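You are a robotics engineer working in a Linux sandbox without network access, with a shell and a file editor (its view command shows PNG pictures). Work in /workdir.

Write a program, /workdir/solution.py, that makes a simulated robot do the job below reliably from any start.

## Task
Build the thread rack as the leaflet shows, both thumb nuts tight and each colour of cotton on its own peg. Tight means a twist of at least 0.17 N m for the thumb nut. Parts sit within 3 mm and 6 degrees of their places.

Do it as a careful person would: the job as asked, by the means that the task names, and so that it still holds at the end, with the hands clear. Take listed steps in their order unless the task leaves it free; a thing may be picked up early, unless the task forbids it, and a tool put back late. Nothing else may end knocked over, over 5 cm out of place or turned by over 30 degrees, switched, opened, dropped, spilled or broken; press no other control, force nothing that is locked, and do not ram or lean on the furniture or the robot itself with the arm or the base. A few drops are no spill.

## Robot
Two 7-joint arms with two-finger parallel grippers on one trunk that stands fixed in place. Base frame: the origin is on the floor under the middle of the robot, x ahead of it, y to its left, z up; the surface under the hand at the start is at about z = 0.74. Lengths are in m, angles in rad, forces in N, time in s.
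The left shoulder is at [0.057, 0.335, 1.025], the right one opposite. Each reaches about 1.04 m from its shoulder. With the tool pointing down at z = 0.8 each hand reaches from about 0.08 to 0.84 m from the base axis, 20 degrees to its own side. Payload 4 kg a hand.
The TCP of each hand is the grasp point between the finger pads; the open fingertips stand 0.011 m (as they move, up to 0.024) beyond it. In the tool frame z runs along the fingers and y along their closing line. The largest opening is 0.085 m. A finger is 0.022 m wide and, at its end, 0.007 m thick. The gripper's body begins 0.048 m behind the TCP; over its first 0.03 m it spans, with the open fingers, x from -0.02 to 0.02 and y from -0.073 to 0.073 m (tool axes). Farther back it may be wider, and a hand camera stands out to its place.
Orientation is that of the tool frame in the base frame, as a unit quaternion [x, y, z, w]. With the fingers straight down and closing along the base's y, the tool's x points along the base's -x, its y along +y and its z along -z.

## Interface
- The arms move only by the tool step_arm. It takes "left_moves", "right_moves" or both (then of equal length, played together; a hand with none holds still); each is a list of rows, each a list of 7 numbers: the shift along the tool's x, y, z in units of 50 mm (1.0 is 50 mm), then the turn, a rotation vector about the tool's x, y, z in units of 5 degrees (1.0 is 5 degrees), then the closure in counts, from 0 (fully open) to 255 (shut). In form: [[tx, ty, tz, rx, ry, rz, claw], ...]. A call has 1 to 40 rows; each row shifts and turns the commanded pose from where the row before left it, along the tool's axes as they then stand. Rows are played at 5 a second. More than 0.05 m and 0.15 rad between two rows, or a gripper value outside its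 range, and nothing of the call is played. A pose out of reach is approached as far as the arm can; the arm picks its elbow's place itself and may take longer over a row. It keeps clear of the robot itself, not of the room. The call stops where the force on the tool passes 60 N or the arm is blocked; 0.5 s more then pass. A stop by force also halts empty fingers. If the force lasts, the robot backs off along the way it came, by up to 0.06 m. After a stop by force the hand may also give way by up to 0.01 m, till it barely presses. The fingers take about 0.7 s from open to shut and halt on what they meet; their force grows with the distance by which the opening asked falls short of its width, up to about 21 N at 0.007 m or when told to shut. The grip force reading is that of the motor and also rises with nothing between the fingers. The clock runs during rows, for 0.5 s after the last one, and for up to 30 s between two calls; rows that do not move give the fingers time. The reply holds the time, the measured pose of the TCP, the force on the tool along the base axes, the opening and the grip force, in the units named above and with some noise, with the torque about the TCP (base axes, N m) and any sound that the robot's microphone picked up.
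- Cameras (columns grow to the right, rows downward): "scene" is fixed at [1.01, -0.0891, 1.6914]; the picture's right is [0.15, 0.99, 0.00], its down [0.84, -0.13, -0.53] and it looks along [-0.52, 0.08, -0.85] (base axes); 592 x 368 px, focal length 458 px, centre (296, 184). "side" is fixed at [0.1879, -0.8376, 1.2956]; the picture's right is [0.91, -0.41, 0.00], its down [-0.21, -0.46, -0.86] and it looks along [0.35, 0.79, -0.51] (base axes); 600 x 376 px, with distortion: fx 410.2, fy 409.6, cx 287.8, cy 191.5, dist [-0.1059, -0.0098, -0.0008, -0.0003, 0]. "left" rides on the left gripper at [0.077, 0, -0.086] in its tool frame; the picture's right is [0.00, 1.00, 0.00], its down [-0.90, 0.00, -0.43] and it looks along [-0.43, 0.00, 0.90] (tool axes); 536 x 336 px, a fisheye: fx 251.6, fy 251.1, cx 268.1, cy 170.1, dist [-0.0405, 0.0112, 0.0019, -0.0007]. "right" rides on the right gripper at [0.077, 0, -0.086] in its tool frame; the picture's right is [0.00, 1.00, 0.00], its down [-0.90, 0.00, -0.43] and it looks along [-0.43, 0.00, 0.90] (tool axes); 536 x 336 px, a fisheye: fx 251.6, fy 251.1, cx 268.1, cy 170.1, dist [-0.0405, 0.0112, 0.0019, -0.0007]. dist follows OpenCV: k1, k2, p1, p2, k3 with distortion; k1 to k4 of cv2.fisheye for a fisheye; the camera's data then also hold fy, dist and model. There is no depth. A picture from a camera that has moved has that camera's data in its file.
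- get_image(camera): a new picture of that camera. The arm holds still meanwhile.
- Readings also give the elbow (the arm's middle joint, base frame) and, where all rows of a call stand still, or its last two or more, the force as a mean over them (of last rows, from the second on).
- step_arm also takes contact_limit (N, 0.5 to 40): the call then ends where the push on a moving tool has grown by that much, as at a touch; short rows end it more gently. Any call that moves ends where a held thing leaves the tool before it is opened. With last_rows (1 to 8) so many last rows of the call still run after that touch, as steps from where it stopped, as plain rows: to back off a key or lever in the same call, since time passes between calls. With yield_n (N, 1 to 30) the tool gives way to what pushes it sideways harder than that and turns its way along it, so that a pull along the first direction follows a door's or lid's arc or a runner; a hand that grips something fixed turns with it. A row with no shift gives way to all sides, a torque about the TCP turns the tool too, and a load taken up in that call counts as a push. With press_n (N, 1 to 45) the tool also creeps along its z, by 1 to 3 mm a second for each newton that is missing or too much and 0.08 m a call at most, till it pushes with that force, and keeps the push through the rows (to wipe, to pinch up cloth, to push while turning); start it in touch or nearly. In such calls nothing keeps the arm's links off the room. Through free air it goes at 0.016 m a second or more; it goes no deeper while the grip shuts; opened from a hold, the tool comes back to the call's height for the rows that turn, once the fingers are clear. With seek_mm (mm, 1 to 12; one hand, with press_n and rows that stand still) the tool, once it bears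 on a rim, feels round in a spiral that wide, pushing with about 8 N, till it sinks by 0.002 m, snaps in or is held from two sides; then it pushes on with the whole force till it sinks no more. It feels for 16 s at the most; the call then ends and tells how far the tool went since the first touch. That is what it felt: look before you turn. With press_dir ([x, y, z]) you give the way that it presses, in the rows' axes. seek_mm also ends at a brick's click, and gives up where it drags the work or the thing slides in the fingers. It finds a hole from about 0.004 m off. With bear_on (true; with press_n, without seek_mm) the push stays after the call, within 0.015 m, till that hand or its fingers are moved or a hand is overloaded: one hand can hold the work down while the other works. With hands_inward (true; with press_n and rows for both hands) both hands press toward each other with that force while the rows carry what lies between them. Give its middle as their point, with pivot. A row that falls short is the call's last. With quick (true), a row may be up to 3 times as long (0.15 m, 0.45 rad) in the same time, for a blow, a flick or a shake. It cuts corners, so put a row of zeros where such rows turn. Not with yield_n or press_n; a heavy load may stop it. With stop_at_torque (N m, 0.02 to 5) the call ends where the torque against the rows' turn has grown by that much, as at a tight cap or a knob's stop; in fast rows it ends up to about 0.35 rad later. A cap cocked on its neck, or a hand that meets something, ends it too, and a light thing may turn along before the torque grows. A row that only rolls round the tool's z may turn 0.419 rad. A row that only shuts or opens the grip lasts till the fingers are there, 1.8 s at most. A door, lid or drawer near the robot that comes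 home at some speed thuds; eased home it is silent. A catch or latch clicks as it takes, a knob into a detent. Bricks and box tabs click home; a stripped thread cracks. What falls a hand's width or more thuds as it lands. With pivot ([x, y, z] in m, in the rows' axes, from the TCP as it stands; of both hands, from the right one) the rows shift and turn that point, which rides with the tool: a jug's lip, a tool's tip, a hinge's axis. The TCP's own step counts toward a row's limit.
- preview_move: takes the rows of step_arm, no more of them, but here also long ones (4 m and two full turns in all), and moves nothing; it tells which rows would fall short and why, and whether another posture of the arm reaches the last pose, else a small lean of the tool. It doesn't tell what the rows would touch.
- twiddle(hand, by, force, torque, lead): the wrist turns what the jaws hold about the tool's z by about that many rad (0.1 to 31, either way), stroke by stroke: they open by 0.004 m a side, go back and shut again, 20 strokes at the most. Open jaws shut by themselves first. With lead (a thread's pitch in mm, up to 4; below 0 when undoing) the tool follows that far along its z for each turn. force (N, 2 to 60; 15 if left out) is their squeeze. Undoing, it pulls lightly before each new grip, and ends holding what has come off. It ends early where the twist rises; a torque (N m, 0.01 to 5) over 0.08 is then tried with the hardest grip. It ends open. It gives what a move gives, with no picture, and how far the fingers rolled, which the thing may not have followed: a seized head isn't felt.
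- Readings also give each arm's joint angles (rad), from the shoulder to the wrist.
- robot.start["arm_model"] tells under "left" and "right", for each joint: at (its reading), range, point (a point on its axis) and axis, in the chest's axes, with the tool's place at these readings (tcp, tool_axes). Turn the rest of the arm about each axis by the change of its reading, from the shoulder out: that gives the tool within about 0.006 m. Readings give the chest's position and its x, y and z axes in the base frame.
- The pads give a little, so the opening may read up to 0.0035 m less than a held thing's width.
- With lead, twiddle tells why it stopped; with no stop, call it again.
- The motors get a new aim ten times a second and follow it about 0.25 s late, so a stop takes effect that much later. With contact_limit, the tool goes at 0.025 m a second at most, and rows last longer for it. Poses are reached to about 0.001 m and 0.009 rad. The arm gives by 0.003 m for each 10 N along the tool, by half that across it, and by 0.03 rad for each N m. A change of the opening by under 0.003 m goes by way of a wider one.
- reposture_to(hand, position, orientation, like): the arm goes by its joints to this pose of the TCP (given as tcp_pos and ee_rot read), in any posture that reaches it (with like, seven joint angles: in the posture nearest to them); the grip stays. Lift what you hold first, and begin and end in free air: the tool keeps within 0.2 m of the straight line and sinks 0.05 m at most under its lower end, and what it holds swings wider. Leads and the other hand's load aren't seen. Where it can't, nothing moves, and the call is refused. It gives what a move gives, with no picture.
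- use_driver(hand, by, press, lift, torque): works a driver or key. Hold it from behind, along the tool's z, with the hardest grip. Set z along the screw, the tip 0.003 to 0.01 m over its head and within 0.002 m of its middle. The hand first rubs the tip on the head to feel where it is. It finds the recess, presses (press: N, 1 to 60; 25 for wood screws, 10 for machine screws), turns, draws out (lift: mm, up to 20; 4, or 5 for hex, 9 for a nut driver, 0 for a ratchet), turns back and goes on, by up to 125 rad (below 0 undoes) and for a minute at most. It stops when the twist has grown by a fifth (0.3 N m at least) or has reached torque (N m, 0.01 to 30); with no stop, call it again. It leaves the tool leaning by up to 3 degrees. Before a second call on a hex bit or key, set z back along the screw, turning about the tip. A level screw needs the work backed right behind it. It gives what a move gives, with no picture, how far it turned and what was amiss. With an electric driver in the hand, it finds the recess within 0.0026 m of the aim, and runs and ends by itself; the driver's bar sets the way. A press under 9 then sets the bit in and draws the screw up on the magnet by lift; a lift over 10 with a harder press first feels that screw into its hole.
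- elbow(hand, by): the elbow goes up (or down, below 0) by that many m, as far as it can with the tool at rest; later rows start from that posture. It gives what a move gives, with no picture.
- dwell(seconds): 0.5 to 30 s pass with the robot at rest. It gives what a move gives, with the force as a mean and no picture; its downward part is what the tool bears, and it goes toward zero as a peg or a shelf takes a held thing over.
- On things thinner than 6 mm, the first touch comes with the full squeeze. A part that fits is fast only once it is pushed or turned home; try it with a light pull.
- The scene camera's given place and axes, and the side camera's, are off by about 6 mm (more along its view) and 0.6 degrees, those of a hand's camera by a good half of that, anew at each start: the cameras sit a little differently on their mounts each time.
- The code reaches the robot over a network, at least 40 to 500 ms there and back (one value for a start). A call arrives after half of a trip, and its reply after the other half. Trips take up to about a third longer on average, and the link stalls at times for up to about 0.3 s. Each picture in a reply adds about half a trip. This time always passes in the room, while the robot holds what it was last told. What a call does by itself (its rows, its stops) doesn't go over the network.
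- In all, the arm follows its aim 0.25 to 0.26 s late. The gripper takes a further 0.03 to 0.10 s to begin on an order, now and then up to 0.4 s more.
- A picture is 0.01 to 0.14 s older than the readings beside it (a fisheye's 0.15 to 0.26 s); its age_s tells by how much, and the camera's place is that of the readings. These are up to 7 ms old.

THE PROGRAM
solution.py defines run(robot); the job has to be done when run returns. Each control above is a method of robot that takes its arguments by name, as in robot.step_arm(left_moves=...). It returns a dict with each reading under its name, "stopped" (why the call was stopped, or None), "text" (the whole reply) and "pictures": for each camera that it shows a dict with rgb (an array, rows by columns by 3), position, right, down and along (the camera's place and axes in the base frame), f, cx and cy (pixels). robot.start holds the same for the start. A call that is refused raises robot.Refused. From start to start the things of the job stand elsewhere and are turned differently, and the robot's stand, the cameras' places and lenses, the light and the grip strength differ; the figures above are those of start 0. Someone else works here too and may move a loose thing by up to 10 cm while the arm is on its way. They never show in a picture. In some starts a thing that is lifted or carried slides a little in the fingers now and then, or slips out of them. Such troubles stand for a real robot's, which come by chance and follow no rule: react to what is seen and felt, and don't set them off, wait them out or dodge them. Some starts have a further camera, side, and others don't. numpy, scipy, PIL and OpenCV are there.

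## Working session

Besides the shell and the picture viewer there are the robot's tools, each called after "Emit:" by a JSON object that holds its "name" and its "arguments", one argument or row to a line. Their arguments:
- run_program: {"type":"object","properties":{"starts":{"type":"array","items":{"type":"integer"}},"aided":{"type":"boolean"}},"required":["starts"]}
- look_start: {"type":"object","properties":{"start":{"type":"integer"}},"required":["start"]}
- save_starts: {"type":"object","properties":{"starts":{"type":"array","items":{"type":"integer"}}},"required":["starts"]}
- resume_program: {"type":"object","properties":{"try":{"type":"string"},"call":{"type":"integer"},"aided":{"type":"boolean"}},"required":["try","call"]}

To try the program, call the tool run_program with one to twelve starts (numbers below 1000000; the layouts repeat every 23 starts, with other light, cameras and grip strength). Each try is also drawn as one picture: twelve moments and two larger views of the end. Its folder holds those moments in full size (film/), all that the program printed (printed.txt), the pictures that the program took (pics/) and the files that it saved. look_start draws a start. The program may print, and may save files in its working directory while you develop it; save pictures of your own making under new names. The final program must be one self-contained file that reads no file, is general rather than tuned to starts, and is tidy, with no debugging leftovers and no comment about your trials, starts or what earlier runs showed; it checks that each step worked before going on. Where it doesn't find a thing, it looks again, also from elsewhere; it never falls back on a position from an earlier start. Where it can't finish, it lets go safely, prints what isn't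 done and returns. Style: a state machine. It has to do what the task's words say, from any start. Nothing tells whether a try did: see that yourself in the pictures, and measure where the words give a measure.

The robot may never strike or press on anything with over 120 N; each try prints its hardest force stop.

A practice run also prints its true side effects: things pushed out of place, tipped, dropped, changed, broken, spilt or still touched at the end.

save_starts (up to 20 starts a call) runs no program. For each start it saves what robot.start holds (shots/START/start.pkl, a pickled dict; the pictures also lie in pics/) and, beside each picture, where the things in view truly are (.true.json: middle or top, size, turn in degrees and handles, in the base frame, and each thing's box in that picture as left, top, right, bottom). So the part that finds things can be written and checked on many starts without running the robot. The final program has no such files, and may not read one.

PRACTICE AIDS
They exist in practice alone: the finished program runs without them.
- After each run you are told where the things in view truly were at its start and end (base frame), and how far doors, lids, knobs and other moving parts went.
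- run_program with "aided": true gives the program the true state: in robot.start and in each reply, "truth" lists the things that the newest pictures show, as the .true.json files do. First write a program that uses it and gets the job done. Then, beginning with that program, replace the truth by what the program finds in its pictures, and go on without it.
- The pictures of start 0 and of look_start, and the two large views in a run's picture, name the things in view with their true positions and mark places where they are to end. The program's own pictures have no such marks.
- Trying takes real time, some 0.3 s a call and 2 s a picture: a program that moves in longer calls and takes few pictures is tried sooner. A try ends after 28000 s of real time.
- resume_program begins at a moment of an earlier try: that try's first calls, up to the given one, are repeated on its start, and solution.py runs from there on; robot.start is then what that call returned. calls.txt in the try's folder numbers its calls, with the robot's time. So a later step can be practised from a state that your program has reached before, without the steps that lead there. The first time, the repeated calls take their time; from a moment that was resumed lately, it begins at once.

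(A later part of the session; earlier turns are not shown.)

```bash
cd /workdir && ls -la . src dev && wc -l src/*
```

```text
.:
total 216
drwxr-xr-x  9 agent agent   4096 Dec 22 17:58 .
drwxr-xr-x 22 root  root    4096 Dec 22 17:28 ..
-rw-r--r--  1 agent agent    967 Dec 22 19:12 build.py
drwxr-xr-x  3 agent agent   4096 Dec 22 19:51 dev
-rw-r--r--  1 agent agent    509 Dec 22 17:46 mont.py
drwxr-xr-x  2 agent agent   4096 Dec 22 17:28 pics
drwxr-xr-x 28 agent agent   4096 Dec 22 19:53 runs
drwxr-xr-x 25 agent agent   4096 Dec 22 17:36 shots
-rw-r--r--  1 agent agent 156200 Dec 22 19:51 solution.py
drwxr-xr-x  2 agent agent   4096 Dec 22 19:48 src
drwxr-xr-x  3 agent agent   4096 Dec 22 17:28 start0
-rw-r--r--  1 agent agent    337 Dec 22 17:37 truth.py
-rw-r--r--  1 agent agent    242 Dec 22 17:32 up.py
drwxr-xr-x  2 agent agent   4096 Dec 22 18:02 v

dev:
total 17404
drwxr-xr-x 3 agent agent     4096 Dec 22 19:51 .
drwxr-xr-x 9 agent agent     4096 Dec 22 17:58 ..
-rw-r--r-- 1 agent agent     1956 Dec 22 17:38 base0.py
drwxr-xr-x 2 agent agent     4096 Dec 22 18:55 cache
-rw-r--r-- 1 agent agent     2931 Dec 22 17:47 calib_test.py
-rw-r--r-- 1 agent agent      863 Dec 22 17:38 cam.py
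-rw-r--r-- 1 agent agent      356 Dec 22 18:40 common_t.py
-rw-r--r-- 1 agent agent     1689 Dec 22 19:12 dry.py
-rw-r--r-- 1 agent agent      531 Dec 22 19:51 ed.py
-rw-r--r-- 1 agent agent     1510 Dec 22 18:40 fake.py
-rw-r--r-- 1 agent agent     1272 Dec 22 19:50 logs.py
-rw-r--r-- 1 agent agent     2490 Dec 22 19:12 logwrap.py
-rw-r--r-- 1 agent agent     2101 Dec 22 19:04 o1.txt
-rw-r--r-- 1 agent agent     1718 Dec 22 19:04 o2.txt
-rw-r--r-- 1 agent agent      559 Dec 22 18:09 q1.py
-rw-r--r-- 1 agent agent      639 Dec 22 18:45 q10.py
-rw-r--r-- 1 agent agent      891 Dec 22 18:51 q11.py
-rw-r--r-- 1 agent agent     1094 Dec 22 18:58 q12.py
-rw-r--r-- 1 agent agent      694 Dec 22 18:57 q13.py
-rw-r--r-- 1 agent agent      492 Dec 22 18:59 q14.py
-rw-r--r-- 1 agent agent      496 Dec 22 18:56 q15.py
-rw-r--r-- 1 agent agent     1345 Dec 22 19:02 q16.py
-rw-r--r-- 1 agent agent     1002 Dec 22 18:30 q2.py
-rw-r--r-- 1 agent agent     2532 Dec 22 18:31 q3.py
-rw-r--r-- 1 agent agent     1399 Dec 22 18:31 q4.py
-rw-r--r-- 1 agent agent      878 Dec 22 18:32 q5.py
-rw-r--r-- 1 agent agent      742 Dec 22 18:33 q6.py
-rw-r--r-- 1 agent agent      975 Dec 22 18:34 q7.py
-rw-r--r-- 1 agent agent      443 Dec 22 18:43 q8.py
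-rw-r--r-- 1 agent agent     1106 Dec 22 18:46 q9.py
-rw-r--r-- 1 agent agent      614 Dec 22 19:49 r1.py
-rw-r--r-- 1 agent agent      460 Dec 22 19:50 r2.py
-rw-r--r-- 1 agent agent     1827 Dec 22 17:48 rect.py
-rw-r--r-- 1 agent agent 17535669 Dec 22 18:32 s0.pkl
-rw-r--r-- 1 agent agent   109355 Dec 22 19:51 sol.py
-rw-r--r-- 1 agent agent     1628 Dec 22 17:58 t1.py
-rw-r--r-- 1 agent agent     2237 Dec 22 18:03 t2.py
-rw-r--r-- 1 agent agent     2090 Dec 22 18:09 t3.py
-rw-r--r-- 1 agent agent     1761 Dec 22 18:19 t4.py
-rw-r--r-- 1 agent agent      547 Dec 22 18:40 t5.py
-rw-r--r-- 1 agent agent     1561 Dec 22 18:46 t6.py
-rw-r--r-- 1 agent agent     2021 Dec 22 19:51 t7.py
-rw-r--r-- 1 agent agent     5242 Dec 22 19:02 vt.py

src:
total 136
drwxr-xr-x 2 agent agent  4096 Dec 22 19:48 .
drwxr-xr-x 9 agent agent  4096 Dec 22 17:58 ..
-rw-r--r-- 1 agent agent  3216 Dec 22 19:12 00_head.py
-rw-r--r-- 1 agent agent   542 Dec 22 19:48 01_dbg.py
-rw-r--r-- 1 agent agent  6687 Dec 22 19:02 10_solids.py
-rw-r--r-- 1 agent agent  8434 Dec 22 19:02 20_parts.py
-rw-r--r-- 1 agent agent 10401 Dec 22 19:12 30_vision.py
-rw-r--r-- 1 agent agent  6049 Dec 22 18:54 32_search.py
-rw-r--r-- 1 agent agent  3869 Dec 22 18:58 33_colours.py
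-rw-r--r-- 1 agent agent  7058 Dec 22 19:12 34_finding.py
-rw-r--r-- 1 agent agent  9565 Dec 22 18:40 40_arm.py
-rw-r--r-- 1 agent agent 10687 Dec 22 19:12 50_motion.py
-rw-r--r-- 1 agent agent 11358 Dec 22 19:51 60_grasps.py
-rw-r--r-- 1 agent agent  2779 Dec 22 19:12 65_steps.py
-rw-r--r-- 1 agent agent 12090 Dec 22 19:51 70_handling.py
-rw-r--r-- 1 agent agent 14130 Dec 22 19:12 80_job.py
   121 src/00_head.py
     7 src/01_dbg.py
   138 src/10_solids.py
   162 src/20_parts.py
   202 src/30_vision.py
    99 src/32_search.py
    69 src/33_colours.py
   136 src/34_finding.py
   197 src/40_arm.py
   224 src/50_motion.py
   229 src/60_grasps.py
    58 src/65_steps.py
   270 src/70_handling.py
   298 src/80_job.py
  2210 total
```

```bash
cd /workdir && cat src/00_head.py src/01_dbg.py src/10_solids.py src/20_parts.py
```

```text
"""Builds the thread rack of the leaflet with two arms.

The hand cameras are calibrated on the holes of the kit, every part is found by fitting its
model to the edges in the pictures, and every grasp is chosen for reach and clearance.
A state machine (class Job) takes the leaflet's steps in order and checks each one.
"""
import functools
import itertools
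import re
from dataclasses import dataclass, field

import cv2
import numpy as np
from scipy import ndimage
from scipy.linalg import block_diag
from scipy.optimize import least_squares, linear_sum_assignment
from scipy.spatial import Delaunay
from scipy.spatial.transform import Rotation

cv2.setNumThreads(1)

MM = 0.001
X, Y, Z = np.eye(3)


class Trouble(Exception):
    """A step did not work out; the state machine decides how to go on."""


class Blocked(Trouble):
    """A hand cannot get where it should; nothing has been touched."""


class Missing(Trouble):
    """No part that could serve is known."""


# ---------------------------------------------------------------- geometry

def unit(v):
    v = np.asarray(v, float)
    return v / np.maximum(np.linalg.norm(v, axis=-1, keepdims=True), 1e-12)


def frame(origin=(0, 0, 0), axes=None):
    pose = np.eye(4)
    pose[:3, 3] = origin
    if axes is not None:
        pose[:3, :3] = axes
    return pose


def turn(vector):
    return frame(axes=cv2.Rodrigues(np.asarray(vector, float))[0])


def frame_zx(origin, z, x):
    """The pose with this z axis whose x axis is nearest to x."""
    z = unit(z)
    y = unit(np.cross(z, x))
    return frame(origin, np.column_stack([np.cross(y, z), y, z]))


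def level_frame(origin, yaw):
    return frame(origin) @ turn(yaw * Z)


def inverse(pose):
    return frame(-pose[:3, :3].T @ pose[:3, 3], pose[:3, :3].T)


def apply(pose, points):
    return np.asarray(points) @ pose[:3, :3].T + pose[:3, 3]


def shifted(pose, by):
    return frame(pose[:3, 3] + by, pose[:3, :3])


def rotation_vector(pose):
    return Rotation.from_matrix(pose[:3, :3]).as_rotvec()


def gap(a, b):
    """Distance and angle between two poses."""
    cosine = (np.trace(a[:3, :3].T @ b[:3, :3]) - 1) / 2
    return np.linalg.norm(a[:3, 3] - b[:3, 3]), np.arccos(np.clip(cosine, -1, 1))


def between(a, b, share):
    pose = a @ turn(share * rotation_vector(inverse(a) @ b))
    pose[:3, 3] = a[:3, 3] + share * (b[:3, 3] - a[:3, 3])
    return pose


def heading(angle):
    return np.array([np.cos(angle), np.sin(angle), 0.0])


def yaw_of(pose):
    return np.arctan2(pose[1, 0], pose[0, 0])


def tilt_of(pose):
    return np.arccos(np.clip(pose[2, 2], -1, 1))


def wrapped(angle):
    return (angle + np.pi) % (2 * np.pi) - np.pi


def across(direction):
    """Some unit vector at right angles to the direction."""
    return unit(np.cross(direction, X if abs(direction[0]) < 0.8 else Y))


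def orientations(tilts, bearings, rolls):
    """Orientations whose z leans from straight down by the tilts."""
    return np.array([turn(tilt * heading(2 * np.pi * bearing / bearings)) @ turn(np.pi * Y)
                     @ turn(2 * np.pi * roll / rolls * Z)
                     for tilt in tilts for bearing in range(bearings if tilt else 1) for roll in range(rolls)])
np.set_printoptions(precision=1, suppress=True, linewidth=250)  # DBG
CLOCK = [0, 0, 0]  # DBG
def note(*words):  # DBG
    print("%6.1f c%d p%d" % tuple(CLOCK), *[("%.2f" % w if isinstance(w, (float, np.floating)) else w) for w in words], file=open("notes.txt", "a"))  # DBG
def deviation(a, b, axes=np.eye(4), shape=None):  # DBG
    middle = np.zeros(3) if shape is None else shape.middle  # DBG
    return np.r_[(apply(b, middle) - apply(a, middle)) @ axes[:3, :3] / MM, np.degrees(rotation_vector(b @ inverse(a))) @ axes[:3, :3]]  # DBG

# ---------------------------------------------------------------- solids

@dataclass
class Solid:
    """A box, or a cylinder along its own z."""
    pose: np.ndarray
    half: np.ndarray
    round: bool = False

    def moved(self, pose):
        return Solid(pose @ self.pose, self.half, self.round)

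    def corners(self):
        if self.round:
            ring = [heading(angle) for angle in np.arange(12) * np.pi / 6]
            return apply(self.pose, [(point + end * Z) * self.half for point in ring for end in (-1, 1)])
        return apply(self.pose, np.array(list(itertools.product((-1, 1), repeat=3))) * self.half)

    def balls(self):
        """Balls (x, y, z, radius) that fill it, and its corners as balls of no size."""
        radius = self.half.min()
        spans = [np.linspace(radius - half, half - radius, 1 + int(np.ceil(1.2 * (half - radius) / radius - 0.05)))
                 for half in self.half]
        centres = apply(self.pose, list(itertools.product(*spans)))
        corners = self.corners()[:0 if self.round and radius < 4 * MM else None]
        return np.vstack([np.c_[centres, np.full(len(centres), radius)], np.c_[corners, np.zeros(len(corners))]])


def box(xs, ys, zs):
    """A box from its ranges in millimetres."""
    ranges = np.sort(np.array([xs, ys, zs], float), axis=1) * MM
    return Solid(frame(ranges.mean(axis=1)), (ranges[:, 1] - ranges[:, 0]) / 2)


def rod(x, y, zs, diameter):
    """An upright cylinder, in millimetres."""
    radius = diameter / 2
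    solid = box((x - radius, x + radius), (y - radius, y + radius), zs)
    return Solid(solid.pose, solid.half, True)


def strut(start, end, width, thickness):
    """A link between two points (y, z), in millimetres."""
    start, end = np.r_[0, start] * MM, np.r_[0, end] * MM
    half = np.array([width * MM, thickness * MM, np.linalg.norm(end - start) + thickness * MM]) / 2
    return Solid(frame_zx((start + end) / 2, end - start, X), half)


class Solids:
    """Many solids, for questions of distance and of sight."""

    def __init__(self, solids):
        self.axes = np.array([solid.pose[:3, :3] for solid in solids]).reshape(-1, 3, 3)
        self.centres = np.array([solid.pose[:3, 3] for solid in solids]).reshape(-1, 3)
        self.half = np.array([solid.half for solid in solids]).reshape(-1, 3)
        self.round = np.array([solid.round for solid in solids], bool)
        self.extent = np.einsum("nij,nj->ni", np.abs(self.axes), self.half)

    def distance(self, balls, within=0.04):
        """The gap between each ball (x, y, z, radius) and the nearest solid, up to a limit."""
        result = np.full(len(balls), within)
        low, high = balls[:, :3] - balls[:, 3:] - within, balls[:, :3] + balls[:, 3:] + within
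        near = np.all((self.centres + self.extent > low.min(0)) & (self.centres - self.extent < high.max(0)), axis=1)
        order = np.argsort(low[:, 2])
        low, high = low[order].T.copy(), high[order].T.copy()
        for index in np.flatnonzero(near):
            least, most = self.centres[index] - self.extent[index], self.centres[index] + self.extent[index]
            end = np.searchsorted(low[2], most[2])
            close = order[:end][(low[0, :end] < most[0]) & (high[0, :end] > least[0])
                                & (low[1, :end] < most[1]) & (high[1, :end] > least[1])]
            if not len(close):
                continue
            local = (balls[close, :3] - self.centres[index]) @ self.axes[index]
            beyond = np.abs(local) - self.half[index]
            if self.round[index]:
                beyond = np.c_[np.hypot(local[:, 0], local[:, 1]) - self.half[index, 0], beyond[:, 2]]
            signed = np.linalg.norm(np.maximum(beyond, 0), axis=1) + np.minimum(beyond.max(axis=1), 0)
            result[close] = np.minimum(result[close], signed - balls[close, 3])
        return result

    def hide(self, eye, points, grow=-0.15 * MM):
        """Which points cannot be seen from the eye."""
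        rays, towards = unit(points - eye), self.centres - eye
        ranges = np.linalg.norm(points - eye, axis=1)
        along = rays @ towards.T
        size = np.linalg.norm(self.half, axis=1) + 2 * max(grow, 0)
        ray, solid = np.nonzero((np.sum(towards ** 2, axis=1) - along ** 2 < size ** 2)
                                & (along - size < ranges[:, None]))
        start = np.einsum("ni,nij->nj", -towards, self.axes)[solid]
        step = np.einsum("ni,nij->nj", rays[ray], self.axes[solid]) + 1e-12
        half = self.half[solid] + grow
        first, second = (-half - start) / step, (half - start) / step
        enter, leave = np.minimum(first, second).max(axis=1), np.maximum(first, second).min(axis=1)
        flat = np.sum(step[:, :2] ** 2, axis=1)
        middle = -np.sum(start[:, :2] * step[:, :2], axis=1) / flat
        chord = middle ** 2 - (np.sum(start[:, :2] ** 2, axis=1) - half[:, 0] ** 2) / flat
        chord = np.where(self.round[solid], np.sign(chord) * np.sqrt(np.abs(chord)), np.inf)
        enter, leave = np.maximum(enter, middle - chord), np.minimum(leave, middle + chord)
        hidden = np.zeros(len(points), bool)
        hidden[ray[(enter < leave) & (leave > 0) & (enter < ranges[ray])]] = True
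        return hidden


def as_balls(points):
    return np.c_[points, np.zeros(len(points))]


# ---------------------------------------------------------------- the hand

def fingertip(opening):
    """How far the fingertips stand beyond the tool's point."""
    return np.sqrt(0.05715 ** 2 - (opening / 2 - 0.0049) ** 2) - 0.0324


def finger_solids(opening):
    half, tip = opening / 2 / MM, fingertip(opening) / MM
    knuckle = (58 + 0.1 * half, -64 - 0.55 * half)
    finger = [box((-11, 11), (half, half + 7.5), (tip - 38, tip)),
              box((-14, 14), (half, half + 14), (tip - 50, tip - 36)),
              strut((half + 8, tip - 47), (half + 24, tip - 51), 28, 14),
              strut((half + 24, tip - 51), knuckle, 24, 14),
              strut((half + 8, tip - 47), (13, -78), 39, 14)]
    return finger + [solid.moved(turn(np.pi * Z)) for solid in finger]


PALM = [box((-16, 16), (-40, 40), (-100, -58))]
HOUSING = [rod(0, 0, (-300, -95), 78), box((-56, -30), (-20, 20), (-120, -84)),
           box((65, 100), (-15, 15), (-114, -82)), box((35, 80), (-45, 45), (-170, -128))]


@functools.lru_cache(maxsize=None)
def hand_balls(millimetres):
    """Balls for the hand at this opening, with more to spare the farther they are from the fingertips."""
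    balls = np.vstack([solid.balls() for solid in finger_solids(millimetres * MM) + PALM + HOUSING])
    balls[:, 3] += np.clip(-0.06 * balls[:, 2], 0, 5 * MM)
    return balls


# ---------------------------------------------------------------- the kit

class Shape:
    """A kind of thing: its solids, the edges that it shows and the ways in which it can lie."""

    def __init__(self, name, solids, holes=(), spacing=6, turns=1, two_ended=False):
        self.name, self.solids, self.turns = name, solids, turns
        self.body = Solids(solids)
        self.corners = np.vstack([solid.corners() for solid in solids])
        self.middle = (self.corners.min(axis=0) + self.corners.max(axis=0)) / 2
        self.size = np.linalg.norm(self.corners - self.middle, axis=1).max()
        self.symmetries = [turn(2 * np.pi * index / turns * Z) for index in range(turns)]
        if two_ended:
            flip = frame(self.middle) @ turn(np.pi * X) @ frame(-self.middle)
            self.symmetries += [flip @ symmetry for symmetry in self.symmetries]
        self.symmetries = np.array(self.symmetries)
        edges, flanks = [], []
        for solid in solids:
            if solid.round:
                edges += [self.rim(solid.pose[:3, 3] + end * solid.half * Z, solid.half[0]) for end in (-1, 1)]
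                flanks += [[*(solid.pose[:3, 3] + height * Z), solid.half[0], side] for side in (-1, 1)
                           for height in self.spread(solid.half[2], min(spacing, 4) * MM)]
            else:
                edges += self.box_edges(solid, spacing * MM)
        edges = np.vstack(edges)
        holes = [self.rim(np.array(hole[:3]) * MM, hole[3] / 2 * MM) for hole in holes]
        self.edges = np.vstack([edges[self.is_crease(edges)], *holes])
        self.flanks = np.array(flanks).reshape(-1, 5)

    def balls(self):
        return np.vstack([solid.balls() for solid in self.solids])

    def core(self):
        """Points spread through the inside."""
        low, high = self.corners.min(axis=0), self.corners.max(axis=0)
        points = np.array(list(itertools.product(*[middle + self.spread(half, max(half / 6, 4 * MM))
                                                   for middle, half in zip(self.middle, (high - low) / 2)])))
        return np.vstack([points[self.body.distance(as_balls(points)) < 0], self.body.centres])

    @staticmethod
    def spread(half, spacing):
        count = max(1, int(round(2 * half / spacing)))
        return (np.arange(count) + 0.5) / count * 2 * half - half

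    @staticmethod
    def rim(centre, radius):
        """Rows of point, direction and outward normal round a level circle."""
        count = 12 if radius < 5 * MM else 24
        outward = np.array([heading(angle) for angle in (np.arange(count) + 0.5) * 2 * np.pi / count])
        return np.c_[centre + radius * outward, np.cross(Z, outward), outward]

    def box_edges(self, solid, spacing):
        edges = []
        for along, first, second in ((X, Y, Z), (Y, Z, X), (Z, X, Y)):
            if along @ solid.half < 1.5 * MM:
                continue
            for one, other in itertools.product((-1, 1), repeat=2):
                corner = solid.pose[:3, 3] + (one * first + other * second) * solid.half
                edges.append([[*(corner + at * along), *along, *first]
                              for at in self.spread(along @ solid.half, spacing)])
        return edges

    def is_crease(self, edges):
        """True edges have one or three of the four quarters round them filled."""
        points, normal = edges[:, :3], edges[:, 6:]
        other = np.cross(edges[:, 3:6], normal)
        filled = sum(self.body.distance(as_balls(points + 0.1 * MM * (a * normal + b * other))) < 0
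                     for a, b in itertools.product((-1, 1), repeat=2))
        return filled % 2 == 1

    def outline(self, eye):
        """Points and directions of the edges and outlines that show from the eye, in own axes."""
        axis, radius, side = self.flanks[:, :3], self.flanks[:, 3:4], self.flanks[:, 4:]
        towards = (eye - axis) * [1, 1, 0]
        share = radius / np.maximum(np.linalg.norm(towards, axis=1, keepdims=True), 1e-9)
        sideways = side * np.sqrt(np.maximum(1 - share ** 2, 0)) * np.cross(Z, unit(towards))
        flanks = (axis + radius * (share * unit(towards) + sideways))[share[:, 0] < 0.5]
        points = np.vstack([self.edges[:, :3], flanks])
        directions = np.vstack([self.edges[:, 3:6], np.tile(Z, (len(flanks), 1))])
        shown = ~self.body.hide(eye, points)
        return points[shown], directions[shown]

    def resting(self, pose, level):
        """The pose moved up or down until the lowest point is at this level."""
        return shifted(pose, (level - apply(pose, self.corners)[:, 2].min()) * Z)


@dataclass(eq=False)
class Thing:
    shape: Shape
    pose: np.ndarray
    score: float = 0.0
    seen: int = 0
    colour: str = ""
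    placed: bool = False

    @property
    def centre(self):
        return apply(self.pose, self.shape.middle)

    @property
    def solids(self):
        return [solid.moved(self.pose) for solid in self.shape.solids]

    def __str__(self):
        return f"{self.colour} {self.shape.name}".strip()


TABLE, BOARD_HEIGHT = 0.74, 16 * MM
STEPS = ((-66, 30), (-14, 58), (38, 86))
KIT_SLOTS = (67.5, 124.5)
PEGS = (-66, -22, 22, 66)
SLOT_X, SLOT_FLOOR, SLOT_TOP = 100, 12, 22
STUD_Y, POST_TOP, STUD_TOP = 78, 160, 181
RAIL_TOP, PEG_TOP, DOWEL, BAR_TOP = 12, 34, 16, 10

BASE = Shape("base", [
    box((-120, 120), (-100, 100), (0, SLOT_FLOOR)), box((-94.5, 94.5), (-100, 100), (SLOT_FLOOR, SLOT_TOP)),
    *[box((s * 105.5, s * 120), (-100, 100), (SLOT_FLOOR, SLOT_TOP)) for s in (-1, 1)],
    *[box((s * 94.5, s * 105.5), (t * 90.5, t * 100), (SLOT_FLOOR, SLOT_TOP)) for s in (-1, 1) for t in (-1, 1)],
    box((-85, 85), (-60, 90), (SLOT_TOP, 26)), box((-35, 35), (-98, -84), (SLOT_TOP, 22.6))], spacing=9)
BOARD = Shape("board", [box((-150, 150), (-120, 120), (0, 16))], spacing=10, turns=2)
SLOTTED = Shape("slotted board", [
    box((-150, 150), (-120, 120), (0, 6)), *[box((-150, 150), (t * 90.5, t * 120), (6, 16)) for t in (-1, 1)],
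    *[box(span, (-90.5, 90.5), (6, 16)) for span in ((-150, 62), (73, 119), (130, 150))]], spacing=10)
PINS = Shape("board's pins", [rod(x, y, (16, 26), 5.6) for x in (6, 64, 122) for y in (-87, -29, 29, 87)])
SIDE = Shape("side", [
    *[box((-5, 5), span, (0, top)) for span, (_, top) in zip(((-90, -40), (-40, 12), (12, 66)), STEPS)],
    box((-5, 5), (66, 90), (0, POST_TOP)),
    *[rod(0, y, (top, top + DOWEL), 5.6) for y, top in STEPS], rod(0, STUD_Y, (POST_TOP, STUD_TOP), 5.7)])
RAIL = Shape("rail", [box((-110, 110), (-17, 17), (0, RAIL_TOP)), *[rod(x, 0, (RAIL_TOP, PEG_TOP), 5.6) for x in PEGS]],
             holes=[(x, 0, z, 7) for x in (-SLOT_X, SLOT_X) for z in (0, RAIL_TOP)], spacing=7, turns=2)
BAR = Shape("tie bar", [box((-114, 114), (-11, 11), (0, BAR_TOP))],
            holes=[(x, 0, z, 7) for x in (-SLOT_X, SLOT_X) for z in (0, BAR_TOP)], turns=2, two_ended=True)
REEL = Shape("reel", [rod(0, 0, (0, 3), 26), rod(0, 0, (3, 37), 25.2), rod(0, 0, (37, 40), 26)],
             holes=[(0, 0, z, 6.8) for z in (0, 40)], turns=24, two_ended=True)
NUT = Shape("thumb nut", [rod(0, 0, (0, 5), 16), rod(0, 0, (5, 16), 26)], holes=[(0, 0, 0, 5.8)], turns=24)
LEAFLET = Shape("leaflet", [box((-210, 210), (0, 297), (-1, 0))], spacing=12)


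def lying(shape, ways, heights):
    """Poses from turns about x and y (degrees) and heights of the lowest point (millimetres)."""
    return [shape.resting(turn(np.radians(pitch) * Y) @ turn(np.radians(roll) * X), TABLE + height * MM)
            for roll, pitch in ways for height in heights]


UPRIGHT, ON_EDGE, UPSIDE_DOWN = [(0, 0)], [(90, 0)], [(180, 0)]
LEVELS = (0, 16, 26)
RESTS = {
    BASE: lying(BASE, UPRIGHT, [0]),
    BOARD: lying(BOARD, UPRIGHT, [0]),
    LEAFLET: lying(LEAFLET, [(60, 0)], [4]),
    SIDE: lying(SIDE, UPRIGHT, (6, 12, *LEVELS)) + lying(SIDE, [(0, 90), (0, -90)], (*LEVELS, 8)),
    RAIL: lying(RAIL, UPRIGHT, (16, 0)) + lying(RAIL, [(0, 6), (27, 0), (14, 0), (12, 5), (-12, 5), (42, 0)], [0])
    + lying(RAIL, UPRIGHT, [26]) + lying(RAIL, [(90, 0), (135, 0)], LEVELS),
    BAR: lying(BAR, UPRIGHT, (16, 0, 26)) + lying(BAR, [(0, 7), (30, 0), (0, 3), (90, 0)], (0, 16)),
    REEL: lying(REEL, UPRIGHT + ON_EDGE, LEVELS) + lying(REEL, [(55, 0), (72, 0), (30, 0)], (0, 16)),
    NUT: lying(NUT, UPRIGHT + UPSIDE_DOWN, LEVELS) + lying(NUT, [(135, 0), (45, 0), (90, 0)], (0, 16)),
}
```

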